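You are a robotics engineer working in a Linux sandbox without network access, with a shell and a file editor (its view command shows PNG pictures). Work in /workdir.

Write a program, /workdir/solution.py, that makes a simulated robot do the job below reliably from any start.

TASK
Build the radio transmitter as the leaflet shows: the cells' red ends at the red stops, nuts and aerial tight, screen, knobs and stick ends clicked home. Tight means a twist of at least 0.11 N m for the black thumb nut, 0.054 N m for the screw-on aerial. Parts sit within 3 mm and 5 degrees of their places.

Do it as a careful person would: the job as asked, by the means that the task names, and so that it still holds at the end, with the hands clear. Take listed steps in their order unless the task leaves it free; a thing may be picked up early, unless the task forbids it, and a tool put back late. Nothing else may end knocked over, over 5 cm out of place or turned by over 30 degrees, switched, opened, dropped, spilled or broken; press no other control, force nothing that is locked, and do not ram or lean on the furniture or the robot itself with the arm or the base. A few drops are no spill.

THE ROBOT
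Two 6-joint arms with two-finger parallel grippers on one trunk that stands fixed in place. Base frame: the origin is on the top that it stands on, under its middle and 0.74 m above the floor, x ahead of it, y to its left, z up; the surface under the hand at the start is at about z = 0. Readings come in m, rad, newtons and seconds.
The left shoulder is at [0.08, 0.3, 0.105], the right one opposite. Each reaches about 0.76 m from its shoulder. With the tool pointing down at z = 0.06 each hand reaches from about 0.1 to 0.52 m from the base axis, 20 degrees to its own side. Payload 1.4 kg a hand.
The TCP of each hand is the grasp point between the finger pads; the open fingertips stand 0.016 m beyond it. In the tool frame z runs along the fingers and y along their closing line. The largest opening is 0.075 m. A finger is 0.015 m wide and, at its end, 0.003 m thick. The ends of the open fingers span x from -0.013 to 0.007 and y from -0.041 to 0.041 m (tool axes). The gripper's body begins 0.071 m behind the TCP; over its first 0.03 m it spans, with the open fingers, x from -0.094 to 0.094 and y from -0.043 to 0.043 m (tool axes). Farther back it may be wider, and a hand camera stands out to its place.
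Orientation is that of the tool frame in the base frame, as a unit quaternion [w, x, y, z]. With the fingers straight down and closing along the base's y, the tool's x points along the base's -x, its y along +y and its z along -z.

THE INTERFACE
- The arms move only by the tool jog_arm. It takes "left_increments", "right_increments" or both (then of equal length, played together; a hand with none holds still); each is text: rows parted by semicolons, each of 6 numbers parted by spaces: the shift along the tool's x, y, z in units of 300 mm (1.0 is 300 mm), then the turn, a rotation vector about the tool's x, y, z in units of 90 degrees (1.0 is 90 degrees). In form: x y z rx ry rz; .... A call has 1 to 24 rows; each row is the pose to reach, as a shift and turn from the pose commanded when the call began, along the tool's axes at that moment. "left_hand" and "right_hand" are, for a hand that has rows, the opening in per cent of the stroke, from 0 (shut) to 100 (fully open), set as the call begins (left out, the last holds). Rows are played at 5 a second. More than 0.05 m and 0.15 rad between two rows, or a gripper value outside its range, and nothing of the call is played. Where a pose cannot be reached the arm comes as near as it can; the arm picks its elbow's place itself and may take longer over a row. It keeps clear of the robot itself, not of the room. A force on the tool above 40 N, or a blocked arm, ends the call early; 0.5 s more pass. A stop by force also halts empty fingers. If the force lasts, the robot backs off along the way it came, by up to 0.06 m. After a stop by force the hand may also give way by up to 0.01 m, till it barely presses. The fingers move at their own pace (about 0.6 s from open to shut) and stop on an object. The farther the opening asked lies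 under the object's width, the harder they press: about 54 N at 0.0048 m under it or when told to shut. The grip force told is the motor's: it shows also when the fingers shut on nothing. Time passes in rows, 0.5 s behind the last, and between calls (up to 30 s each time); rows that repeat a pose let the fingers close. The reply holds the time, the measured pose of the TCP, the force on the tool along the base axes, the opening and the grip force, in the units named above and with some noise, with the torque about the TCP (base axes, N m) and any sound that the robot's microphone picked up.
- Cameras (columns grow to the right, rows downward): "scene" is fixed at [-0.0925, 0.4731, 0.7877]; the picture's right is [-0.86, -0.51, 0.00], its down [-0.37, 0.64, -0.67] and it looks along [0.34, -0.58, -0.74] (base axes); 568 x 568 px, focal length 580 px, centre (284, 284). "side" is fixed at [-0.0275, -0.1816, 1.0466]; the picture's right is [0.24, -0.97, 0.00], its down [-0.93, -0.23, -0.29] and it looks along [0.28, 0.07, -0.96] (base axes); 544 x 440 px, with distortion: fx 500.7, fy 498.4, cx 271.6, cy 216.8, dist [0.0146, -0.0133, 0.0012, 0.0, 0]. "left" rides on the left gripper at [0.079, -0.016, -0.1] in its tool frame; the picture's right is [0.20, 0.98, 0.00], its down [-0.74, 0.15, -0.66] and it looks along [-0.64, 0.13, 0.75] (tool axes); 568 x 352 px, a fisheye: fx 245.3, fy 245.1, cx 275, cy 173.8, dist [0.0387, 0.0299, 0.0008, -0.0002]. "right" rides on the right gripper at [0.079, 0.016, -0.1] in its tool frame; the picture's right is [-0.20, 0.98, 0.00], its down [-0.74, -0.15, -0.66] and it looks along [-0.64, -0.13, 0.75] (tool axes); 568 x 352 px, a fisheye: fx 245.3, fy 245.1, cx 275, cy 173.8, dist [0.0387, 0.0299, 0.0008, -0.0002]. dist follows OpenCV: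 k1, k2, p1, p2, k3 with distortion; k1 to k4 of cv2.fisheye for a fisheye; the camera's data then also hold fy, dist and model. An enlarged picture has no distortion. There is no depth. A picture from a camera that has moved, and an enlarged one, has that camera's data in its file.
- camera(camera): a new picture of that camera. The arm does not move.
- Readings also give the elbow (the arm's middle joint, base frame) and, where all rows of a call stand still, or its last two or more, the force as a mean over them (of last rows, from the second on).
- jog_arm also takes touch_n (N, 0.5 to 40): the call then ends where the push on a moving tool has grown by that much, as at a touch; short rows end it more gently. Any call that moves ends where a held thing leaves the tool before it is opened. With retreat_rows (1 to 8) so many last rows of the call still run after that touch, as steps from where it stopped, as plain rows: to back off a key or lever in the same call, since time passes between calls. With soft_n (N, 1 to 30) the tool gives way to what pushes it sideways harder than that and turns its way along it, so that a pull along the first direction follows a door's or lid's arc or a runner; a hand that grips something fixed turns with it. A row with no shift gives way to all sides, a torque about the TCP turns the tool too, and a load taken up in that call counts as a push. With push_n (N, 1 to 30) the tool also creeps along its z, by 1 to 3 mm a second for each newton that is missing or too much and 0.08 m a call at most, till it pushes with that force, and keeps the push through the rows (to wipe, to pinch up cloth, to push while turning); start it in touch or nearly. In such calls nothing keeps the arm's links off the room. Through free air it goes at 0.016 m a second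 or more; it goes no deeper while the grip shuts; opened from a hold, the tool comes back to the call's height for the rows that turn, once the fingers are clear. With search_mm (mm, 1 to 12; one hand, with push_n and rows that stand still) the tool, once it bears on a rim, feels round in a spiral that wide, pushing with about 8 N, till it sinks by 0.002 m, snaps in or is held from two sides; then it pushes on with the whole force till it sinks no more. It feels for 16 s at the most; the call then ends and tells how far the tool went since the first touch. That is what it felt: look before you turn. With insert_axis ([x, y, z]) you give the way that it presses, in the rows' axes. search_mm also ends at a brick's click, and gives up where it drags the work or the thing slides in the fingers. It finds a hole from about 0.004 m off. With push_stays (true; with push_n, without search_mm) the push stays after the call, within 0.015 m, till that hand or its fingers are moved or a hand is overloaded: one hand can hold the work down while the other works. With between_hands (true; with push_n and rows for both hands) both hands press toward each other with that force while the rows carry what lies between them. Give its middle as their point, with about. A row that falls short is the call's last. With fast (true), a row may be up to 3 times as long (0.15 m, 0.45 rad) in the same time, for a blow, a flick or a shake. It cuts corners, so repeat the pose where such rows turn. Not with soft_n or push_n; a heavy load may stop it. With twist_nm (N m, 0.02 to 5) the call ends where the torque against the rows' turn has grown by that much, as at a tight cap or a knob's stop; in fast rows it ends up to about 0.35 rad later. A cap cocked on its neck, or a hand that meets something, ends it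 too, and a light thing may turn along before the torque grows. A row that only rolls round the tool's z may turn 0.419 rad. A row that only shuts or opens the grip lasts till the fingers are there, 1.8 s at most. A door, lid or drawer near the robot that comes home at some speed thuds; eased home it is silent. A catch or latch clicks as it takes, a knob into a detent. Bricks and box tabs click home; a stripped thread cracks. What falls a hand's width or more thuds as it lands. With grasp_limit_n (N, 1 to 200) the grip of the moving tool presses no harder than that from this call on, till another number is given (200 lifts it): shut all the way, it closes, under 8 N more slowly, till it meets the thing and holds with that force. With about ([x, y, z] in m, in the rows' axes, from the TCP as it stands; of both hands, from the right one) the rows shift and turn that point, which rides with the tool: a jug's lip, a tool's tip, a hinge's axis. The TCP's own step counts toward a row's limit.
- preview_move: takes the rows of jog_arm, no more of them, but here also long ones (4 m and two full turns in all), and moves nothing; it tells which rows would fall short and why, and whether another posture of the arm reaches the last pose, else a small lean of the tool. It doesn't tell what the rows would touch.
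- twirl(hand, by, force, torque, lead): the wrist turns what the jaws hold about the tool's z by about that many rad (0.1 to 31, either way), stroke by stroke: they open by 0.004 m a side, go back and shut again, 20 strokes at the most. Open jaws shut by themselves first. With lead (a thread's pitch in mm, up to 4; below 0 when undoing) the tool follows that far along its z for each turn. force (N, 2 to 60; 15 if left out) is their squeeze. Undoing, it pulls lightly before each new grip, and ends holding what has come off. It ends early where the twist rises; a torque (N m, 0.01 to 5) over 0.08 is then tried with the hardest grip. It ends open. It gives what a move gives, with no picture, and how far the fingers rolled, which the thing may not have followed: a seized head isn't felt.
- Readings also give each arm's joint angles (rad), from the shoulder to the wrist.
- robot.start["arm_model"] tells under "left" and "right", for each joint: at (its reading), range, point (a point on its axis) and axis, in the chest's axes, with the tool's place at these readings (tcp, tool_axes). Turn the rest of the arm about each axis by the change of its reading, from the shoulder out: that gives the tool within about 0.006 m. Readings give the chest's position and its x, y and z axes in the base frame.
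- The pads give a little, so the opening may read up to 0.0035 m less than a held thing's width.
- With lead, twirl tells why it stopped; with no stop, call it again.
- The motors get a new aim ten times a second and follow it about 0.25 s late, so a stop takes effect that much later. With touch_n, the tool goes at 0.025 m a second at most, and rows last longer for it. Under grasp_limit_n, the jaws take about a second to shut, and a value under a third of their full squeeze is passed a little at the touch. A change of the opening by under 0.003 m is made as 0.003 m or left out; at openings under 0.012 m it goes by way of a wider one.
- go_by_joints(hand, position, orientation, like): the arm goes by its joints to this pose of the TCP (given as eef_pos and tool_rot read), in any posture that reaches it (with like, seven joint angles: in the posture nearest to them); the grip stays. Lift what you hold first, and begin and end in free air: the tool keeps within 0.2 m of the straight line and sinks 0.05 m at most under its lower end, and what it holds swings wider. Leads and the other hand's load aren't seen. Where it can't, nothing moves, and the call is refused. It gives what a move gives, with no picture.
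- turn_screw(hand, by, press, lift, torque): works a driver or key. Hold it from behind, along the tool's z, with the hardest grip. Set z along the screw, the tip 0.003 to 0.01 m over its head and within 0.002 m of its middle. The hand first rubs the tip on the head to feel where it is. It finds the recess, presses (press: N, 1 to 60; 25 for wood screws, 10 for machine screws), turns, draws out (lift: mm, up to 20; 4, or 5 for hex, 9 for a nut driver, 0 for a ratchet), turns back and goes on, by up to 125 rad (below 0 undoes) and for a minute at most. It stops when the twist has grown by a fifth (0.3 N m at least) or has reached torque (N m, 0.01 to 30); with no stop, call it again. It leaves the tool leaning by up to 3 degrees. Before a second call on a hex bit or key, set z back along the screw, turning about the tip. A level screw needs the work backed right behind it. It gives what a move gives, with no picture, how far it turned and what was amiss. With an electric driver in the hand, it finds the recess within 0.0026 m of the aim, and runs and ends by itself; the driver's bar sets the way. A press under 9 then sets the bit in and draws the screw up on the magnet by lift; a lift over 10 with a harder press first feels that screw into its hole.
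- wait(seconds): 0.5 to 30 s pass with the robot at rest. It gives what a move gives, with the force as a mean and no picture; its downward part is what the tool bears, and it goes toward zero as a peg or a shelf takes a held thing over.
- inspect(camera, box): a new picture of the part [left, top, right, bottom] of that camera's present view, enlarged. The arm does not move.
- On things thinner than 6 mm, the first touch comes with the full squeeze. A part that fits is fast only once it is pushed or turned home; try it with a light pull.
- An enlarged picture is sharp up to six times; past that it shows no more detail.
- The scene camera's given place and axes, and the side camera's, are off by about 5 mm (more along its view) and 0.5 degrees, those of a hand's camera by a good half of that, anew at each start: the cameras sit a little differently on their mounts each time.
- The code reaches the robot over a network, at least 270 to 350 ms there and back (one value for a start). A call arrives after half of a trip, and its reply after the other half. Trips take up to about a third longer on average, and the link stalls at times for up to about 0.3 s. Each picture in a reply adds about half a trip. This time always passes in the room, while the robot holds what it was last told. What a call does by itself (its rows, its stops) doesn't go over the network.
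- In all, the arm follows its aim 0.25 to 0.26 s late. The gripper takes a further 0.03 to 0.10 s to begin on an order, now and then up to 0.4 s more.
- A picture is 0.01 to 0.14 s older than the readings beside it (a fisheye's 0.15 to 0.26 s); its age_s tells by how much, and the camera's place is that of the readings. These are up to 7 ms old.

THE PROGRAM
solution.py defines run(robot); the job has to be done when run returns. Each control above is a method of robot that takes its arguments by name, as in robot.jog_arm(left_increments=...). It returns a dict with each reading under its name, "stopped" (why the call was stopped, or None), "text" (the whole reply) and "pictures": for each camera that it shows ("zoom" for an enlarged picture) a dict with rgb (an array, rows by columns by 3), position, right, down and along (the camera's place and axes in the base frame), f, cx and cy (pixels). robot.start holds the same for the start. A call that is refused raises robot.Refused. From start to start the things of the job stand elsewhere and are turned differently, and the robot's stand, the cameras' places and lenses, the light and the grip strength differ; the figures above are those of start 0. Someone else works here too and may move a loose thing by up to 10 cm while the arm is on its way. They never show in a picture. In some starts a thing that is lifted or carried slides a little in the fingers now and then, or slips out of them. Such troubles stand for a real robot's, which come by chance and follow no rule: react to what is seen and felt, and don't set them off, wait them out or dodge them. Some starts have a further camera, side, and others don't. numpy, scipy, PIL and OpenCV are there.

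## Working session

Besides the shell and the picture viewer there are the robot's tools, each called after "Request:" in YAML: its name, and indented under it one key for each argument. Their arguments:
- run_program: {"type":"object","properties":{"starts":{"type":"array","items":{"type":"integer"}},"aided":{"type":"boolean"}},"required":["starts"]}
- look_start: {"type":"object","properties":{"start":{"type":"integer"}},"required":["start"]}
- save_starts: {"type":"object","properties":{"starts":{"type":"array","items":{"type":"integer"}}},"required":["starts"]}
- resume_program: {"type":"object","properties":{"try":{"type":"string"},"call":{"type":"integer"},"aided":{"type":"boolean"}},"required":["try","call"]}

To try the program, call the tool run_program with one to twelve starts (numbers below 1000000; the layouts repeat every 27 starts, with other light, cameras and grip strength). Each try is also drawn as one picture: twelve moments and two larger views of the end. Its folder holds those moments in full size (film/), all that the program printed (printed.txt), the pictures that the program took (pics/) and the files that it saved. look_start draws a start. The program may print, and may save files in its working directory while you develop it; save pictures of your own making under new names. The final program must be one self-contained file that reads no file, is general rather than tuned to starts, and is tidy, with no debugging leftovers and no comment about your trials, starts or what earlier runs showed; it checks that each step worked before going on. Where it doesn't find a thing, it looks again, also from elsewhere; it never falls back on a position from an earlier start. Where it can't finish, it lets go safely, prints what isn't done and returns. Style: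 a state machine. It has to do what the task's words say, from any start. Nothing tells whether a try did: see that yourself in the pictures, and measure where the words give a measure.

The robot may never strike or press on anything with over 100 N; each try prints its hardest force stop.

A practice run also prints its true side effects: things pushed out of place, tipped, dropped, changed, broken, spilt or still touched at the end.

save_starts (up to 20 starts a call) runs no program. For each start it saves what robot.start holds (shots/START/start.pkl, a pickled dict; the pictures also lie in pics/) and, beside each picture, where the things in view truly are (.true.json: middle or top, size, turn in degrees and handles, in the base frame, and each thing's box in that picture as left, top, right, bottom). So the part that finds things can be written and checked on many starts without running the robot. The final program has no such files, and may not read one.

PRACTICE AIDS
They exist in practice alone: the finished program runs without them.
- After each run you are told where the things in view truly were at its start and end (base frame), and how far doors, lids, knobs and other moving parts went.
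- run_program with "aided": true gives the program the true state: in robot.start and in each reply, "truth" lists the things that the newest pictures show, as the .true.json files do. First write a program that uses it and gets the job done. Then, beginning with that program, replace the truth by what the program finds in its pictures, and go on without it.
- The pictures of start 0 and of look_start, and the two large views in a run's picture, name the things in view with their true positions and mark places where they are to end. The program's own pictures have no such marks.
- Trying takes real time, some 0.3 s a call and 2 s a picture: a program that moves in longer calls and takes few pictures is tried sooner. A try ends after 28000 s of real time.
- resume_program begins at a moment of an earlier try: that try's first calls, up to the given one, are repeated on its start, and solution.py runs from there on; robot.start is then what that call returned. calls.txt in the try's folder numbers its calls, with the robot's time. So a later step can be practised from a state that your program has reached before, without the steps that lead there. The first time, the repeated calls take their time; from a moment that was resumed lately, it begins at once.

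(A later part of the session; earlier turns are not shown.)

Request:
run_program:
  starts: [275,281,286,288,290,291,293,294,295,272,283]
  aided: false

```text
start 275: the program ran to its end; ended at 2055 s after 1115 calls; force stops 0; side effects: none; picture: runs/031_start275/film.png
truly, at the start (base frame, m): transmitter back shell middle [0.291, 0.153, 0.026], turned -90.0 degrees; transmitter face shell middle [0.353, 0.354, 0.019], turned -3.0 degrees; main board middle [0.135, 0.506, 0.019], turned 3.0 degrees; radio module middle [0.322, -0.193, 0.023], turned 100.0 degrees; red stick gimbal middle [0.41, 0.593, 0.025], turned -19.0 degrees; toggle unit middle [0.193, 0.051, 0.026], turned 130.0 degrees; green round cell middle [0.105, 0.004, 0.009], turned -117.0 degrees; blue stick gimbal middle [0.354, 0.497, 0.025], turned 141.0 degrees; toggle unit middle [0.277, -0.13, 0.026], turned -137.0 degrees; green round cell middle [0.232, -0.128, 0.009], turned -14.0 degrees; display screen middle [0.357, -0.037, 0.01], turned 159.0 degrees; black thumb nut middle [0.474, -0.127, 0.009], turned -51.0 degrees; silver stick end middle [0.12, -0.061, 0.007], turned 21.0 degrees; yellow knob middle [0.456, 0.0, 0.008], turned -85.0 degrees; black thumb nut middle [0.395, -0.127, 0.009], turned -112.0 degrees; silver stick end middle [0.111, -0.235, 0.007], turned -67.0 degrees
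truly, at the end (base frame, m): transmitter back shell middle [0.29, 0.152, 0.026], turned -89.0 degrees; transmitter face shell middle [0.289, 0.151, 0.037], turned -89.0 degrees; main board middle [0.262, 0.151, 0.033], turned -88.0 degrees; radio module middle [0.341, 0.153, 0.027], turned 89.0 degrees; red stick gimbal middle [0.304, 0.194, 0.029], turned -89.0 degrees; toggle unit middle [0.341, 0.212, 0.03], turned -179.0 degrees; green round cell middle [0.234, 0.187, 0.02], turned -89.0 degrees; blue stick gimbal middle [0.305, 0.111, 0.029], turned 91.0 degrees; toggle unit middle [0.343, 0.093, 0.03], turned -89.0 degrees; green round cell middle [0.236, 0.116, 0.02], turned -89.0 degrees; display screen middle [0.262, 0.151, 0.026], turned -88.0 degrees; black thumb nut middle [0.288, 0.077, 0.05], turned -1.0 degrees; silver stick end middle [0.304, 0.194, 0.056], turned 92.0 degrees; yellow knob middle [0.261, 0.205, 0.049], turned -134.0 degrees; black thumb nut middle [0.286, 0.226, 0.05], turned 44.0 degrees; silver stick end middle [0.305, 0.111, 0.056], turned 157.0 degrees

start 281: the program ran to its end; ended at 1852 s after 993 calls; force stops 0; side effects: none; picture: runs/031_start281/film.png
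truly, at the start (base frame, m): transmitter back shell middle [0.291, -0.047, 0.026], turned -90.0 degrees; transmitter face shell middle [0.39, 0.205, 0.019], turned -97.0 degrees; main board middle [0.464, 0.391, 0.019], turned -34.0 degrees; radio module middle [0.42, -0.435, 0.023], turned -156.0 degrees; red stick gimbal middle [0.21, 0.102, 0.025], turned 40.0 degrees; toggle unit middle [0.283, 0.085, 0.026], turned -25.0 degrees; green round cell middle [0.035, -0.114, 0.009], turned -64.0 degrees; blue stick gimbal middle [0.157, 0.204, 0.025], turned -40.0 degrees; toggle unit middle [0.258, -0.282, 0.026], turned -37.0 degrees; green round cell middle [0.289, -0.211, 0.013], turned -99.0 degrees; display screen middle [0.364, -0.214, 0.01], turned -65.0 degrees; black thumb nut middle [0.326, -0.31, 0.009], turned -51.0 degrees; silver stick end middle [0.221, -0.373, 0.007], turned 138.0 degrees; yellow knob middle [0.441, -0.02, 0.008], turned -154.0 degrees; black thumb nut middle [0.338, -0.373, 0.009], turned -1.0 degrees; silver stick end middle [0.109, -0.454, 0.007], turned 36.0 degrees
truly, at the end (base frame, m): transmitter back shell middle [0.315, -0.065, 0.026], turned -107.0 degrees; transmitter face shell middle [0.315, -0.065, 0.037], turned -107.0 degrees; main board middle [0.289, -0.057, 0.033], turned -107.0 degrees; radio module middle [0.364, -0.08, 0.027], turned -107.0 degrees; red stick gimbal middle [0.341, -0.03, 0.029], turned 73.0 degrees; toggle unit middle [0.383, -0.023, 0.03], turned -107.0 degrees; green round cell middle [0.252, -0.083, 0.02], turned -107.0 degrees; blue stick gimbal middle [0.316, -0.109, 0.029], turned 163.0 degrees; toggle unit middle [0.348, -0.138, 0.03], turned -17.0 degrees; green round cell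 middle [0.273, -0.015, 0.02], turned -107.0 degrees; display screen middle [0.289, -0.057, 0.026], turned -107.0 degrees; black thumb nut middle [0.334, 0.007, 0.05], turned -139.0 degrees; silver stick end middle [0.341, -0.03, 0.056], turned -79.0 degrees; yellow knob middle [0.305, -0.006, 0.049], turned -22.0 degrees; black thumb nut middle [0.291, -0.136, 0.05], turned 80.0 degrees; silver stick end middle [0.316, -0.109, 0.056], turned 79.0 degrees

start 286: the program ran to its end; ended at 1850 s after 1002 calls; force stops 0; side effects: none; picture: runs/031_start286/film.png
truly, at the start (base frame, m): transmitter back shell middle [0.291, 0.103, 0.026], turned -90.0 degrees; transmitter face shell middle [0.353, 0.34, 0.019], turned -94.0 degrees; main board middle [0.383, 0.582, 0.019], turned 180.0 degrees; radio module middle [0.48, -0.006, 0.023], turned 35.0 degrees; red stick gimbal middle [0.149, 0.167, 0.025], turned -96.0 degrees; toggle unit middle [0.351, -0.28, 0.026], turned 101.0 degrees; green round cell middle [0.244, -0.083, 0.013], turned -82.0 degrees; blue stick gimbal middle [0.427, 0.144, 0.025], turned -125.0 degrees; toggle unit middle [0.223, -0.332, 0.026], turned -172.0 degrees; green round cell middle [0.292, -0.075, 0.013], turned -82.0 degrees; display screen middle [0.349, -0.046, 0.01], turned -94.0 degrees; black thumb nut middle [0.258, -0.233, 0.009], turned 145.0 degrees; silver stick end middle [0.136, -0.19, 0.007], turned -145.0 degrees; yellow knob middle [0.417, 0.029, 0.008], turned -43.0 degrees; black thumb nut middle [0.31, -0.198, 0.009], turned 112.0 degrees; silver stick end middle [0.135, -0.289, 0.007], turned -156.0 degrees
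truly, at the end (base frame, m): transmitter back shell middle [0.291, 0.101, 0.026], turned -90.0 degrees; transmitter face shell middle [0.29, 0.102, 0.037], turned -90.0 degrees; main board middle [0.263, 0.102, 0.033], turned -91.0 degrees; radio module middle [0.342, 0.101, 0.027], turned 88.0 degrees; red stick gimbal middle [0.305, 0.144, 0.029], turned 0.0 degrees; toggle unit middle [0.344, 0.161, 0.03], turned -90.0 degrees; green round cell middle [0.235, 0.067, 0.02], turned -90.0 degrees; blue stick gimbal middle [0.305, 0.06, 0.029], turned 0.0 degrees; toggle unit middle [0.343, 0.042, 0.03], turned -90.0 degrees; green round cell middle [0.236, 0.138, 0.02], turned -90.0 degrees; display screen middle [0.263, 0.102, 0.026], turned -91.0 degrees; black thumb nut middle [0.288, 0.027, 0.05], turned 54.0 degrees; silver stick end middle [0.305, 0.144, 0.056], turned 77.0 degrees; yellow knob middle [0.264, 0.156, 0.049], turned 2.0 degrees; black thumb nut middle [0.289, 0.176, 0.05], turned -164.0 degrees; silver stick end middle [0.305, 0.06, 0.056], turned -21.0 degrees

start 288: the program ran to its end; ended at 1615 s after 826 calls; force stops 0; side effects: none; picture: runs/031_start288/film.png
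truly, at the start (base frame, m): transmitter back shell middle [0.185, -0.029, 0.026], turned 132.0 degrees; transmitter face shell middle [0.39, 0.112, 0.019], turned -92.0 degrees; main board middle [0.248, 0.167, 0.019], turned 103.0 degrees; radio module middle [0.41, -0.034, 0.023], turned 143.0 degrees; red stick gimbal middle [0.317, 0.339, 0.025], turned -96.0 degrees; toggle unit middle [0.393, -0.229, 0.026], turned 164.0 degrees; green round cell middle [0.123, -0.191, 0.009], turned 94.0 degrees; blue stick gimbal middle [0.14, 0.21, 0.025], turned -157.0 degrees; toggle unit middle [0.11, -0.438, 0.026], turned 155.0 degrees; green round cell middle [0.275, -0.272, 0.013], turned -79.0 degrees; display screen middle [0.431, -0.15, 0.01], turned -93.0 degrees; black thumb nut middle [0.398, -0.365, 0.009], turned 171.0 degrees; silver stick end middle [0.33, -0.364, 0.007], turned -100.0 degrees; yellow knob middle [0.476, -0.067, 0.008], turned 142.0 degrees; black thumb nut middle [0.369, -0.445, 0.009], turned 49.0 degrees; silver stick end middle [0.22, -0.38, 0.011], turned -109.0 degrees
truly, at the end (base frame, m): transmitter back shell middle [0.184, -0.031, 0.026], turned 133.0 degrees; transmitter face shell middle [0.184, -0.031, 0.037], turned 133.0 degrees; main board middle [0.205, -0.012, 0.033], turned 133.0 degrees; radio module middle [0.146, -0.066, 0.027], turned 132.0 degrees; red stick gimbal middle [0.202, -0.071, 0.029], turned 133.0 degrees; toggle unit middle [0.187, -0.11, 0.03], turned -137.0 degrees; green round cell middle [0.248, -0.019, 0.02], turned 133.0 degrees; blue stick gimbal middle [0.144, -0.01, 0.029], turned 43.0 degrees; toggle unit middle [0.105, -0.023, 0.03], turned -137.0 degrees; green round cell middle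 [0.199, 0.033, 0.02], turned 133.0 degrees; display screen middle [0.205, -0.012, 0.026], turned 133.0 degrees; black thumb nut middle [0.237, -0.084, 0.05], turned -164.0 degrees; silver stick end middle [0.144, -0.01, 0.056], turned -35.0 degrees; yellow knob middle [0.241, -0.052, 0.049], turned -86.0 degrees; black thumb nut middle [0.135, 0.025, 0.05], turned 173.0 degrees; silver stick end middle [0.202, -0.071, 0.056], turned -55.0 degrees

start 290: the program ran to its end; ended at 1776 s after 960 calls; force stops 0; side effects: none; picture: runs/031_start290/film.png
truly, at the start (base frame, m): transmitter back shell middle [0.369, -0.134, 0.026], turned -24.0 degrees; transmitter face shell middle [0.356, 0.084, 0.019], turned -93.0 degrees; main board middle [0.258, 0.233, 0.019], turned 21.0 degrees; radio module middle [0.317, -0.547, 0.023], turned 2.0 degrees; red stick gimbal middle [0.147, 0.05, 0.025], turned -172.0 degrees; toggle unit middle [0.56, -0.422, 0.026], turned 6.0 degrees; green round cell middle [0.158, -0.27, 0.009], turned 120.0 degrees; blue stick gimbal middle [0.2, -0.162, 0.025], turned 18.0 degrees; toggle unit middle [0.164, -0.483, 0.026], turned 105.0 degrees; green round cell middle [0.291, -0.354, 0.013], turned 72.0 degrees; display screen middle [0.362, -0.356, 0.01], turned -169.0 degrees; black thumb nut middle [0.498, -0.399, 0.009], turned 117.0 degrees; silver stick end middle [0.378, -0.44, 0.007], turned -121.0 degrees; yellow knob middle [0.455, -0.3, 0.008], turned 154.0 degrees; black thumb nut middle [0.287, -0.448, 0.009], turned 118.0 degrees; silver stick end middle [0.241, -0.551, 0.007], turned -131.0 degrees
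truly, at the end (base frame, m): transmitter back shell middle [0.369, -0.135, 0.026], turned -23.0 degrees; transmitter face shell middle [0.369, -0.135, 0.037], turned -23.0 degrees; main board middle [0.359, -0.161, 0.033], turned -23.0 degrees; radio module middle [0.389, -0.088, 0.027], turned -25.0 degrees; red stick gimbal middle [0.336, -0.106, 0.029], turned -113.0 degrees; toggle unit middle [0.335, -0.064, 0.03], turned 67.0 degrees; green round cell middle [0.381, -0.2, 0.02], turned -23.0 degrees; blue stick gimbal middle [0.413, -0.139, 0.029], turned 67.0 degrees; toggle unit middle [0.445, -0.11, 0.03], turned 157.0 degrees; green round cell middle [0.316, -0.172, 0.02], turned -23.0 degrees; display screen middle [0.359, -0.161, 0.026], turned -23.0 degrees; black thumb nut middle [0.3, -0.109, 0.05], turned -135.0 degrees; silver stick end middle [0.336, -0.106, 0.056], turned -103.0 degrees; yellow knob middle [0.309, -0.14, 0.049], turned -147.0 degrees; black thumb nut middle [0.437, -0.167, 0.05], turned 48.0 degrees; silver stick end middle [0.413, -0.139, 0.056], turned 13.0 degrees

start 291: the program ran to its end; ended at 1652 s after 863 calls; force stops 0; side effects: none; picture: runs/031_start291/film.png
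truly, at the start (base frame, m): transmitter back shell middle [0.291, 0.153, 0.026], turned -90.0 degrees; transmitter face shell middle [0.365, 0.415, 0.019], turned -104.0 degrees; main board middle [0.135, 0.493, 0.019], turned 155.0 degrees; radio module middle [0.57, -0.115, 0.023], turned 24.0 degrees; red stick gimbal middle [0.173, 0.224, 0.025], turned -114.0 degrees; toggle unit middle [0.153, -0.257, 0.026], turned 170.0 degrees; green round cell middle [0.039, 0.089, 0.009], turned -20.0 degrees; blue stick gimbal middle [0.448, 0.164, 0.025], turned -163.0 degrees; toggle unit middle [0.348, 0.03, 0.026], turned -12.0 degrees; green round cell middle [0.151, 0.178, 0.009], turned -160.0 degrees; display screen middle [0.331, -0.037, 0.01], turned -157.0 degrees; black thumb nut middle [0.184, -0.08, 0.009], turned -95.0 degrees; silver stick end middle [0.067, -0.035, 0.007], turned -147.0 degrees; yellow knob middle [0.421, -0.027, 0.008], turned -143.0 degrees; black thumb nut middle [0.234, -0.049, 0.009], turned -49.0 degrees; silver stick end middle [0.328, -0.095, 0.007], turned 19.0 degrees
truly, at the end (base frame, m): transmitter back shell middle [0.29, 0.151, 0.026], turned -89.0 degrees; transmitter face shell middle [0.29, 0.15, 0.037], turned -90.0 degrees; main board middle [0.262, 0.15, 0.033], turned -90.0 degrees; radio module middle [0.341, 0.151, 0.027], turned 89.0 degrees; red stick gimbal middle [0.304, 0.193, 0.029], turned 1.0 degrees; toggle unit middle [0.343, 0.091, 0.03], turned 90.0 degrees; green round cell middle [0.235, 0.115, 0.02], turned -89.0 degrees; blue stick gimbal middle [0.304, 0.109, 0.029], turned 90.0 degrees; toggle unit middle [0.341, 0.211, 0.03], turned 1.0 degrees; green round cell middle [0.235, 0.186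, 0.02], turned -90.0 degrees; display screen middle [0.262, 0.15, 0.026], turned -90.0 degrees; black thumb nut middle [0.288, 0.076, 0.05], turned -159.0 degrees; silver stick end middle [0.304, 0.109, 0.056], turned 74.0 degrees; yellow knob middle [0.262, 0.096, 0.049], turned -114.0 degrees; black thumb nut middle [0.286, 0.225, 0.05], turned -100.0 degrees; silver stick end middle [0.304, 0.193, 0.056], turned 34.0 degrees

start 293: the program ran to its end; ended at 2110 s after 1140 calls; force stops 0; side effects: none; picture: runs/031_start293/film.png
truly, at the start (base frame, m): transmitter back shell middle [0.291, -0.147, 0.026], turned -90.0 degrees; transmitter face shell middle [0.419, 0.135, 0.019], turned -109.0 degrees; main board middle [0.147, 0.177, 0.019], turned -169.0 degrees; radio module middle [0.464, -0.246, 0.023], turned 75.0 degrees; red stick gimbal middle [0.101, 0.032, 0.025], turned -140.0 degrees; toggle unit middle [0.445, -0.158, 0.026], turned 106.0 degrees; green round cell middle [0.141, -0.311, 0.013], turned -101.0 degrees; blue stick gimbal middle [0.195, 0.017, 0.025], turned 58.0 degrees; toggle unit middle [0.444, -0.574, 0.026], turned -100.0 degrees; green round cell middle [0.188, -0.32, 0.013], turned -101.0 degrees; display screen middle [0.281, -0.314, 0.01], turned 151.0 degrees; black thumb nut middle [0.259, -0.415, 0.009], turned -17.0 degrees; silver stick end middle [0.262, -0.481, 0.007], turned 68.0 degrees; yellow knob middle [0.446, -0.115, 0.008], turned 163.0 degrees; black thumb nut middle [0.311, -0.492, 0.009], turned -82.0 degrees; silver stick end middle [0.175, -0.482, 0.007], turned -151.0 degrees
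truly, at the end (base frame, m): transmitter back shell middle [0.291, -0.148, 0.026], turned -91.0 degrees; transmitter face shell middle [0.291, -0.147, 0.037], turned -91.0 degrees; main board middle [0.263, -0.147, 0.033], turned -90.0 degrees; radio module middle [0.342, -0.148, 0.027], turned 88.0 degrees; red stick gimbal middle [0.306, -0.106, 0.029], turned 179.0 degrees; toggle unit middle [0.344, -0.088, 0.03], turned 89.0 degrees; green round cell middle [0.236, -0.182, 0.02], turned -91.0 degrees; blue stick gimbal middle [0.305, -0.189, 0.029], turned -1.0 degrees; toggle unit middle [0.343, -0.208, 0.03], turned 179.0 degrees; green round cell middle [0.236, -0.111, 0.02], turned -90.0 degrees; display screen middle [0.263, -0.147, 0.026], turned -91.0 degrees; black thumb nut middle [0.289, -0.073, 0.05], turned 40.0 degrees; silver stick end middle [0.306, -0.106, 0.056], turned -30.0 degrees; yellow knob middle [0.264, -0.093, 0.049], turned -65.0 degrees; black thumb nut middle [0.287, -0.222, 0.05], turned -59.0 degrees; silver stick end middle [0.305, -0.189, 0.056], turned -16.0 degrees

start 294: the program ran to its end; ended at 67 s after 34 calls; force stops 0; side effects: none; picture: runs/031_start294/film.png
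truly, at the start (base frame, m): transmitter back shell middle [0.226, 0.129, 0.026], turned 164.0 degrees; transmitter face shell middle [0.434, 0.59, 0.019], turned -11.0 degrees; main board middle [0.22, 0.429, 0.019], turned -170.0 degrees; radio module middle [0.291, -0.257, 0.023], turned -81.0 degrees; red stick gimbal middle [0.278, 0.325, 0.025], turned -79.0 degrees; toggle unit middle [0.343, 0.25, 0.026], turned -24.0 degrees; green round cell middle [0.069, 0.093, 0.009], turned 151.0 degrees; blue stick gimbal middle [0.182, 0.298, 0.025], turned 131.0 degrees; toggle unit middle [0.175, 0.01, 0.026], turned 151.0 degrees; green round cell middle [0.259, -0.1, 0.009], turned -3.0 degrees; display screen middle [0.363, -0.033, 0.01], turned -102.0 degrees; black thumb nut middle [0.475, -0.064, 0.009], turned -73.0 degrees; silver stick end middle [0.219, -0.165, 0.007], turned -81.0 degrees; yellow knob middle [0.403, 0.114, 0.008], turned -155.0 degrees; black thumb nut middle [0.415, -0.026, 0.009], turned -169.0 degrees; silver stick end middle [0.221, -0.206, 0.007], turned 128.0 degrees
truly, at the end (base frame, m): transmitter back shell middle [0.226, 0.129, 0.026], turned 164.0 degrees; transmitter face shell middle [0.434, 0.59, 0.019], turned -11.0 degrees; main board middle [0.22, 0.429, 0.019], turned -170.0 degrees; radio module middle [0.291, -0.257, 0.023], turned -81.0 degrees; red stick gimbal middle [0.278, 0.325, 0.025], turned -79.0 degrees; toggle unit middle [0.343, 0.25, 0.026], turned -24.0 degrees; green round cell middle [0.069, 0.093, 0.009], turned 151.0 degrees; blue stick gimbal middle [0.182, 0.298, 0.025], turned 131.0 degrees; toggle unit middle [0.175, 0.01, 0.026], turned 151.0 degrees; green round cell middle [0.259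, -0.1, 0.009], turned -3.0 degrees; display screen middle [0.363, -0.033, 0.01], turned -102.0 degrees; black thumb nut middle [0.475, -0.064, 0.009], turned -73.0 degrees; silver stick end middle [0.219, -0.165, 0.007], turned -81.0 degrees; yellow knob middle [0.403, 0.114, 0.008], turned -155.0 degrees; black thumb nut middle [0.415, -0.026, 0.009], turned -169.0 degrees; silver stick end middle [0.221, -0.206, 0.007], turned 128.0 degrees
Not done: board, screen, cell, cell, toggle, toggle, module, red gimbal, blue gimbal, face shell, thumb nut, thumb nut, knob, knob, stick end, stick end, aerial - the right arm can't be calibrated

start 295: the program ran to its end; ended at 1853 s after 1005 calls; force stops 0; side effects: none; picture: runs/031_start295/film.png
truly, at the start (base frame, m): transmitter back shell middle [0.257, -0.135, 0.026], turned 107.0 degrees; transmitter face shell middle [0.429, 0.068, 0.019], turned -90.0 degrees; main board middle [0.455, 0.228, 0.019], turned -24.0 degrees; radio module middle [0.421, -0.136, 0.023], turned -78.0 degrees; red stick gimbal middle [0.257, 0.048, 0.025], turned -166.0 degrees; toggle unit middle [0.353, -0.462, 0.026], turned -23.0 degrees; green round cell middle [0.185, -0.32, 0.013], turned -88.0 degrees; blue stick gimbal middle [0.283, 0.213, 0.025], turned 113.0 degrees; toggle unit middle [0.122, -0.568, 0.026], turned 44.0 degrees; green round cell middle [0.27, -0.295, 0.011], turned 40.0 degrees; display screen middle [0.41, -0.264, 0.01], turned -92.0 degrees; black thumb nut middle [0.403, -0.349, 0.009], turned 58.0 degrees; silver stick end middle [0.325, -0.581, 0.007], turned -135.0 degrees; yellow knob middle [0.467, -0.215, 0.008], turned -7.0 degrees; black thumb nut middle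 [0.294, -0.412, 0.009], turned -178.0 degrees; silver stick end middle [0.317, -0.625, 0.007], turned 55.0 degrees
truly, at the end (base frame, m): transmitter back shell middle [0.257, -0.136, 0.026], turned 106.0 degrees; transmitter face shell middle [0.258, -0.136, 0.037], turned 106.0 degrees; main board middle [0.284, -0.128, 0.033], turned 106.0 degrees; radio module middle [0.208, -0.15, 0.027], turned 105.0 degrees; red stick gimbal middle [0.255, -0.18, 0.029], turned -74.0 degrees; toggle unit middle [0.224, -0.208, 0.03], turned 106.0 degrees; green round cell middle [0.3, -0.085, 0.02], turned 106.0 degrees; blue stick gimbal middle [0.232, -0.099, 0.029], turned -74.0 degrees; toggle unit middle [0.191, -0.092, 0.03], turned 106.0 degrees; display screen middle [0.284, -0.128, 0.026], turned 106.0 degrees; black thumb nut middle [0.281, -0.206, 0.05], turned 60.0 degrees; silver stick end middle [0.255, -0.18, 0.056], turned -26.0 degrees; yellow knob middle [0.299, -0.18, 0.049], turned -85.0 degrees; black thumb nut middle [0.239, -0.063, 0.05], turned -139.0 degrees; silver stick end middle [0.232, -0.099, 0.056], turned -32.0 degrees; yellow knob middle [0.27, -0.076, 0.049], turned -62.0 degrees

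start 272: the program ran to its end; ended at 1788 s after 928 calls; force stops 0; side effects: none; picture: runs/031_start272/film.png
truly, at the start (base frame, m): transmitter back shell middle [0.24, -0.08, 0.026], turned 14.0 degrees; transmitter face shell middle [0.352, 0.165, 0.019], turned -79.0 degrees; main board middle [0.3, 0.326, 0.019], turned 22.0 degrees; radio module middle [0.603, -0.301, 0.023], turned -29.0 degrees; red stick gimbal middle [0.128, 0.187, 0.025], turned 62.0 degrees; toggle unit middle [0.417, -0.477, 0.026], turned 153.0 degrees; green round cell middle [0.065, -0.148, 0.009], turned 93.0 degrees; blue stick gimbal middle [0.178, 0.106, 0.025], turned -141.0 degrees; toggle unit middle [0.472, -0.147, 0.026], turned -122.0 degrees; green round cell middle [0.317, -0.23, 0.011], turned 152.0 degrees; display screen middle [0.384, -0.233, 0.01], turned 88.0 degrees; black thumb nut middle [0.261, -0.294, 0.009], turned -97.0 degrees; silver stick end middle [0.304, -0.404, 0.007], turned 128.0 degrees; yellow knob middle [0.446, -0.098, 0.008], turned -82.0 degrees; black thumb nut middle [0.374, -0.331, 0.009], turned -1.0 degrees; silver stick end middle [0.259, -0.481, 0.007], turned -86.0 degrees
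truly, at the end (base frame, m): transmitter back shell middle [0.242, -0.081, 0.026], turned 15.0 degrees; transmitter face shell middle [0.242, -0.081, 0.037], turned 14.0 degrees; main board middle [0.249, -0.108, 0.033], turned 14.0 degrees; radio module middle [0.229, -0.031, 0.027], turned -167.0 degrees; red stick gimbal middle [0.198, -0.078, 0.029], turned 104.0 degrees; toggle unit middle [0.287, -0.016, 0.03], turned 105.0 degrees; green round cell middle [0.29, -0.125, 0.02], turned 14.0 degrees; blue stick gimbal middle [0.279, -0.056, 0.029], turned 104.0 degrees; toggle unit middle [0.171, -0.045, 0.03], turned -75.0 degrees; green round cell middle [0.221, -0.143, 0.02], turned 14.0 degrees; display screen middle [0.249, -0.108, 0.026], turned 14.0 degrees; black thumb nut middle [0.171, -0.102, 0.05], turned -71.0 degrees; silver stick end middle [0.198, -0.078, 0.056], turned 9.0 degrees; yellow knob middle [0.301, -0.095, 0.049], turned 53.0 degrees; black thumb nut middle [0.315, -0.065, 0.05], turned -82.0 degrees; silver stick end middle [0.279, -0.056, 0.056], turned 27.0 degrees

start 283: the program ran to its end; ended at 1805 s after 925 calls; force stops 0; side effects: none; picture: runs/031_start283/film.png
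truly, at the start (base frame, m): transmitter back shell middle [0.202, -0.159, 0.026], turned -160.0 degrees; transmitter face shell middle [0.42, -0.079, 0.019], turned -71.0 degrees; main board middle [0.271, 0.115, 0.019], turned -49.0 degrees; radio module middle [0.381, -0.218, 0.023], turned -161.0 degrees; red stick gimbal middle [0.483, 0.1, 0.025], turned 76.0 degrees; toggle unit middle [0.498, -0.432, 0.026], turned -161.0 degrees; green round cell middle [0.239, -0.315, 0.013], turned 100.0 degrees; blue stick gimbal middle [0.12, -0.009, 0.025], turned -179.0 degrees; toggle unit middle [0.247, -0.579, 0.026], turned -106.0 degrees; green round cell middle [0.332, -0.467, 0.009], turned -143.0 degrees; display screen middle [0.461, -0.232, 0.01], turned 28.0 degrees; black thumb nut middle [0.421, -0.539, 0.009], turned 165.0 degrees; silver stick end middle [0.161, -0.519, 0.007], turned 128.0 degrees; yellow knob middle [0.335, -0.318, 0.008], turned -137.0 degrees; black thumb nut middle [0.262, -0.637, 0.009], turned 175.0 degrees; silver stick end middle [0.077, -0.539, 0.007], turned 157.0 degrees
truly, at the end (base frame, m): transmitter back shell middle [0.201, -0.158, 0.026], turned -160.0 degrees; transmitter face shell middle [0.201, -0.158, 0.037], turned -160.0 degrees; main board middle [0.192, -0.131, 0.033], turned -160.0 degrees; red stick gimbal middle [0.245, -0.157, 0.029], turned 19.0 degrees; toggle unit middle [0.275, -0.186, 0.03], turned -70.0 degrees; green round cell middle [0.216, -0.093, 0.02], turned -160.0 degrees; blue stick gimbal middle [0.167, -0.185, 0.029], turned 20.0 degrees; toggle unit middle [0.162, -0.227, 0.03], turned 20.0 degrees; green round cell middle [0.149, -0.117, 0.02], turned -160.0 degrees; display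 screen middle [0.192, -0.131, 0.026], turned -160.0 degrees; black thumb nut middle [0.27, -0.13, 0.05], turned -36.0 degrees; silver stick end middle [0.245, -0.157, 0.056], turned -30.0 degrees; yellow knob middle [0.243, -0.113, 0.049], turned -39.0 degrees; black thumb nut middle [0.13, -0.18, 0.05], turned 40.0 degrees; silver stick end middle [0.167, -0.185, 0.056], turned 6.0 degrees; yellow knob middle [0.141, -0.149, 0.049], turned -19.0 degrees
```

```bash
cd /workdir; cat runs/031_start294/log.txt | cut -c1-220 | head -80; python tools/sumlog.py 031 | sed 's/\(!orc\)\+/!orc/g' | cut -c1-1100
```

```text
   0    0.0 cwd /workdir/runs/031_start294 []
   0    0.0 == wake board pat 1.00 real 0 cpu 2 mem 161
   2    0.0    take_aim left sag [0. 0. 0. 0. 0. 0.]
   4    4.8    travel left 1 q [ 0.69 -0.2   1.65  1.26 -0.01 -0.  ] left [ 0.06  1.3  -1.62 -0.41 -0.25  0.08]
   4    4.8    take_aim right sag [0. 0. 0. 0. 0. 0.]
   6    8.0    travel right 1 q [-0.11 -0.2   1.64  1.26 -0.   -0.  ] left [ 0.21  1.99 -1.91  0.09  0.04  0.17]
   8    8.0 find back shell 4 2.0s 0.65 [0.228, 0.125] z1.0
   8    8.0 find face shell 4 0.3s 0.89 [0.425, 0.602] z1.0
   8    8.0 == calibrate board pat 1.00 real 17 cpu 4 mem 212
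   9    8.0 trim left 0.928 [-2.53  0.66  3.7   0.04  0.16 -0.01]
  10   16.2    travel left 1 q [ 0.78  0.39  0.95  0.99  0.01 -1.53] left [ 0.36 -0.62 -0.02  0.06  0.1   0.1 ]
  11   16.2  pic 2 locate face shell True 0.862 700 moved [  8.91 -12.43   0.17  -0.56   0.17  -2.61] z 0.2 tilt 0.58
  12   18.9    travel left 1 q [ 1.02 -0.12  1.88  0.27  0.32 -1.66] left [ 1.82 -1.12  1.17 -0.05 -0.16 -0.27]
  13   18.9  pic 3 locate face shell True 0.838 700 moved [ 9.61 -1.35 -0.21  0.46 -0.43  0.89] z -0.2 tilt 0.63
  14   22.6    travel left 1 q [ 1.23  0.38  1.45  1.03  0.72 -1.87] left [ 0.91 -0.22  0.85 -0.08  0.08  0.01]
  15   22.6  pic 4 locate face shell True 0.822 700 moved [-1.17  5.92 -0.21  0.01 -0.14  1.48] z -0.2 tilt 0.14
  17   31.9    travel left 2 q [ 0.19  0.25  1.59  1.15 -0.77  1.1 ] left [ 0.57  1.29  1.05  0.47 -0.22  0.03]
  18   31.9  pic 5 locate face shell True 0.753 700 moved [-0.54  1.72 -0.25  0.08  0.03  0.43] z -0.2 tilt 0.08
  19   35.0    travel left 1 q [ 0.58  0.43  1.11  0.93 -0.47  1.18] left [ 2.91  2.52  0.52  0.03 -0.42  0.05]
  20   35.0  pic 6 locate face shell True 0.816 700 moved [-1.    0.11  0.61 -0.07 -0.07  0.06] z 0.6 tilt 0.09
  21   38.6    travel left 1 q [ 0.67 -0.11  1.7   1.37 -0.01  1.87] left [ 0.43 -1.39 -1.34 -0.05  0.33  0.1 ]
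  22   38.6  pic 7 locate face shell True 0.783 700 moved [ 0.59  0.13 -0.21  0.02 -0.04  0.19] z -0.2 tilt 0.04
  23   42.0    travel left 1 q [ 0.03  0.02  1.93  1.35 -0.77  1.63] left [-0.25 -0.96  0.51  0.22  0.08 -0.14]
  24   42.0  pic 8 locate face shell True 0.805 700 moved [-0.69 -0.32  0.17  0.04  0.03 -0.14] z 0.2 tilt 0.05
  25   48.4    travel left 1 q [ 0.77  0.63  0.69  1.44  0.75 -0.13] left [ 0.47  0.25  0.48  0.22 -0.41 -0.06]
  26   48.4  pic 9 locate face shell True 0.774 700 moved [-0.71 -0.84  0.29  0.09  0.14  0.08] z 0.3 tilt 0.16
  27   51.5    travel left 1 q [ 0.7  -0.21  1.67  1.24 -0.    0.  ] left [ 0.62  0.84  5.13  0.09 -0.34  0.2 ]
  28   51.5 trim right 0.931 [-1.02  1.91 -0.5  -0.27  0.08  0.24]
  29   56.9    travel right 1 q [1.05 0.77 0.94 0.41 0.12 1.71] left [ 4.3  -2.82  2.67  0.71 -0.26 -0.36]
  30   56.9  pic 11 locate face shell True 0.95 203 moved [-1.11 -2.21 -0.4   0.4   0.09  0.25] z -0.4 tilt 0.41
  31   59.3    travel right 1 q [1.19 1.05 0.57 0.38 0.52 1.56] left [ 1.95 -2.3  -0.83 -0.31 -0.42  0.02]
  32   59.3  pic 12 locate face shell True 0.981 113 moved [-2.79 -2.31  1.23  0.09 -0.05 -0.19] z 1.2 tilt 0.10
  32   59.3 == withdraw board pat 1.00 real 91 cpu 8 mem 264
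  32   59.3    take_aim right sag [ 0.03  0.18 -0.17  0.12  0.01  0.02]
  34   66.4    travel right 1 q [-0.09 -0.21  1.65  1.26  0.    0.  ] left [ 2.01 -1.06 -2.16  0.18  0.26 -0.17]
  34   66.4 end real 96 cpu 8
031_start272 0:board [wake][calibrate][survey] | 100:board cagCAIk(0.1) | 128:screen cagCAIPk(-0.6) | 162:cell cagdcagCAIk(5.9) | 214:cell cagdcagCAIk(5.9) | 275:toggle cagCAIk(0.9) | 303:toggle cagCAIk(1.0) | 333:module cagdcagCAIk(0.8) | 381:red gim cagCAIk(0.9) | 418:blue gi cagCAIk(0.5) | 444:face sh cagCAIk(0.8) | 480:thumb n cagCAISrTk(2.1) | 555:thumb n cagCAISrTk(1.3) | 633:knob cagCAIPk(-0.7) | 673:knob cagCAIPk(-1.9) | 703:stick e cacagdcagdcagCAIPk(-1.1) | 780:stick e cagdcagCAIPk(-1.5) | 832:aerial cagdcagCAISrTk(-0.4) | 927: c[withdraw] 928 1787.9 end real 2800 cpu 77
    
031_start275 0:board [wake][calibrate][survey] | 98:board cagCAIk(0.7) | 124:screen cagCAIPk(-0.6) | 154:cell cagCAIk(5.4) | 178:cell cagCAIk(4.9){0.92 0.4 1.6 0.6 0.4 0.4 -0.1} | 209:toggle cagCAIk(0.9) | 232:toggle cagCAIk(0.8) | 260:module cagdcagCAIk(0.9) | 306:red gim cagdcagCAIk(0.6) | 353:blue gi cagCAIk(0.0) | 378:face sh cagCAIk(0.3) | 409:thumb n cagdcagCAISrTk(2.2) | 502:thumb n cagdcagCAISrTk(2.2) | 598:knob cagCAIPk(-1.6) | 635:knob cagCAI[retry](10.8)CAIPk(-4.8){0.73 0.7 1.4 -1.5 0.3 0.7 -0.3} | 749:stick e cagdcagdcagCAIPk(-1.1) | 818:stick e c!orcac!orcagdcagdcagca?[search]cagdcagd[reroute][put_aside]dcagdcagCAIPk(-1.6) | 1019:aerial cagdcagCAISrTk(1.3) | 1114: c[withdraw] 1115 2054.6 end real 3075 cpu 99
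    
031_start281 0:board [wake][calibrate][survey] | 99:board cagCAIk(0.3) | 128:screen cagCAIPk(-0.3) | 160:cell cagCAI[put_aside]dcagCAIk(4.9) | 216:cell ca!orcca!orcca!orccagdcagCAIk(5.5){0.88 -0.1 1.6 0.7 0.2 1.4 0.1} | 274:toggle cagCAIk(0.5) | 310:toggle cagCAIk(0.7) | 336:module cagCAIk(0.9) | 374:red gim cagCAIk(0.4) | 403:blue gi c!orcagCAIk(0.3) | 440:face sh cagCAIk(0.9) | 475:thumb n cagCAISrTk(2.2) | 564:thumb n cagCAISrTk(2.2) | 633:knob cagdcagCAIPk(-1.6) | 689:knob cagCAIPk(-1.0) | 721:stick e cacagdcagdcagCAIPk(-0.7) | 801:stick e cagdcagdcagCAIPk(-1.1) | 877:aerial cagdcagdcagCAISrTk(0.5) | 992: c[withdraw] 993 1852.0 end real 2782 cpu 104
    
031_start283 0:board [wake][calibrate][survey] | 112:board cacagCAIk(0.6) | 148:screen cagCAIPk(-0.2) | 179:cell cagCAIk(4.9) | 209:cell cagCAIk(4.3) | 239:toggle cagCAIk(0.3) | 265:toggle cagCAIk(0.7) | 295:module cagCAIk(0.8) | 325:red gim cagdcagCAIk(0.7) | 374:blue gi cagCAIk(0.7) | 401:face sh cagCAIk(0.8)?? | 431:thumb n cagCAISrTk(3.4) | 511:thumb n cagCAISrTk(4.3) | 604:knob cagCAIPk(-1.4) | 633:knob cagCAIPk(-0.4) | 661:stick e cagdcagdcagCAIPk(-0.6) | 741:stick e cagdcagdcagCAIPk(-0.2) | 823:aerial cagdcagCAISrTk(2.8){0.85 1.4 0.7 -1.4 0.0 -0.2 0.4} | 924: c[withdraw] 925 1804.9 end real 2901 cpu 91
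    
031_start286 0:board [wake][calibrate][survey] | 102:board cagdcagCAIk(0.2) | 150:screen cagCAIPk(-5.0) | 180:cell cagCAIk(6.5) | 207:cell cagCAIk(5.3){0.90 -0.5 1.5 0.6 0.2 0.5 0.0} | 243:toggle cagdcagCAIk(1.0) | 302:toggle cagCAIk(-0.1) | 334:module cagdcagCAIk(1.2) | 378:red gim cagCAIk(0.9) | 404:blue gi cagCAIk(0.5) | 429:face sh cagCAIk(0.4) | 461:thumb n cagdcagCAISrTk(1.8) | 555:thumb n cagCAISrTk(4.3) | 657:knob cagCAIPk(-1.5) | 690:knob cagCAIPk(-2.8) | 720:stick e c!orcagdcagdcagCAIPk(-0.7) | 802:stick e c!orca!nogoc!orcagdcagdcagCAIPk(-0.9) | 906:aerial cagdcagCAISrTk(1.3) | 1001: c[withdraw] 1002 1849.6 end real 2800 cpu 89
    
031_start288 0:board [wake][calibrate][survey] | 94:board cagCAIk(0.3) | 118:screen cagCAIPk(-3.4) | 144:cell c!orcagdcagCAIk(4.1) | 197:cell cagCAIk(5.0) | 224:toggle cagCAIk(0.5) | 250:toggle c!orcagCAIk(0.7) | 282:module cagCAIk(1.1) | 312:red gim cagCAIk(-0.2) | 342:blue gi c!orcagCAIk(0.5) | 378:face sh cagC!nogo!nogoAIk(-0.3) | 409:thumb n cagCAISrTk(2.8) | 485:thumb n cagCAISrTk(1.2) | 565:knob cagCAIPk(-2.0) | 589:knob cagCAIPk(-2.2) | 616:stick e cagCAIPk(-1.1) | 644:stick e cagdcagdcagCAIPk(-1.4) | 710:aerial cagdcagdcagCAISrTk(0.8) | 825: c[withdraw] 826 1614.5 end real 2558 cpu 74
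    
031_start290 0:board [wake][calibrate][survey] | 117:board cagdcagCAIk(0.1) | 168:screen cagCAIPk(-2.1) | 200:cell cagCAIk(4.9) | 220:cell c!orcagdcagCAIk(4.2) | 282:toggle cagCAIk(0.5) | 310:toggle cagCAIk(0.2) | 344:module cagCAIk(0.8) | 371:red gim cagCAIk(0.5) | 398:blue gi cagCAIk(0.5) | 425:face sh cagCAIk(0.6) | 457:thumb n cagCAISrTk(3.4) | 533:thumb n cagCAISrTk(2.3) | 610:knob cagCAIPk(-1.9) | 641:knob cagCAIPk(-3.2) | 670:stick e cagdca?[search]cagdcagdcagCAIPk(-2.2) | 786:stick e cagdcagCAIPk(-2.5) | 840:aerial cagdcagdcagCAISrTk(1.9) | 959: c[withdraw] 960 1775.8 end real 2787 cpu 93
    
031_start291 0:board [wake][calibrate][survey] | 106:board cagCAIk(0.9) | 132:screen cagCAIPk(-1.0) | 157:cell c!orcagCAIk(5.4) | 213:cell cagCAIk(4.1) | 237:toggle cagCAIk(0.8) | 263:toggle c!orcagdcagCAIk(1.0) | 321:module cagdcagCAIk(0.9) | 371:red gim c!orcagCAIk(0.6) | 403:blue gi cagCAIk(0.4) | 431:face sh cagCAIk(0.7) | 463:thumb n cagCAISrTk(4.4){0.82 -0.4 -0.2 -0.4 -0.6 2.6 -0.8} | 536:thumb n cagCAISrTk(4.1) | 612:knob cagCAIPk(-2.0) | 641:knob cagCAIPk(-3.9) | 674:stick e cagdcagCAIPk(-1.1) | 720:stick e cagdcagCAIPk(-1.5) | 770:aerial cagdcagCAISrTk(2.5) | 862: c[withdraw] 863 1652.3 end real 2629 cpu 72
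    
031_start293 0:board [wake][calibrate][survey] | 114:board c!orcagdcagCAIk(0.1) | 177:screen cagCAIPk(-1.1) | 205:cell cagCAIk(4.4) | 247:cell c!orc!noplan[reconsider]c!orca!orcc!orcagdcagCAIk(5.0) | 343:toggle cagCAIk(0.8) | 373:toggle cagCAIk(0.6) | 400:module cagCAIk(0.9) | 430:red gim cagCAIk(0.3) | 459:blue gi cagCAIk(0.5) | 484:face sh cagdcagCAIk(0.6) | 534:thumb n c!noplanagCAISrTk(2.6) | 626:thumb n c!noplan[reconsider]?[search]ca?[search]caca?[search]ca?[search]cagCAISrTk(3.2) | 848:knob cagCAIPk(-2.3) | 876:knob cagCAIPk(-1.4) | 908:stick e cagdcagdcagCAIPk(-1.5) | 975:stick e cagdcagdcagCAIPk(-0.9) | 1042:aerial cagdcagCAISrTk(-0.3) | 1139: c[withdraw] 1140 2109.4 end real 3184 cpu 136
    
031_start294 0:board [wake][calibrate][withdraw] 34   66.4 end real 96 cpu 8
    Not done: board, screen, cell, cell, toggle, toggle, module, red gimbal, blue gimbal, face shell, thumb nut, thumb nut, knob, knob, stick end, stick end, aerial - the right arm can't be calibrated
031_start295 0:board [wake][calibrate][survey] | 142:board cagCAIk(0.0) | 169:screen cagCAIPk(-2.1) | 202:cell cagCAIk(5.2) | 227:cell cagCAIk(4.4) | 274:toggle cagCAIk(0.9) | 300:toggle cagCAIk(0.6) | 328:module cagCAIk(0.7) | 356:red gim cagCAIk(0.3) | 381:blue gi cagCAIk(0.1) | 415:face sh cagdcagCAIk(0.7) | 465:thumb n cagCAISrTk(2.7) | 563:thumb n cagCAISrTk(4.0) | 666:knob cagCAIPk(-1.5) | 701:knob cagCAIPk(-2.1) | 729:stick e cagdcagdcagCAIPk(-0.5) | 803:stick e cagdcagdcagCAIPk(-1.8) | 892:aerial cagdcagCAISrTk(2.4) | 1004: c[withdraw] 1005 1852.7 end real 2880 cpu 88
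    
```

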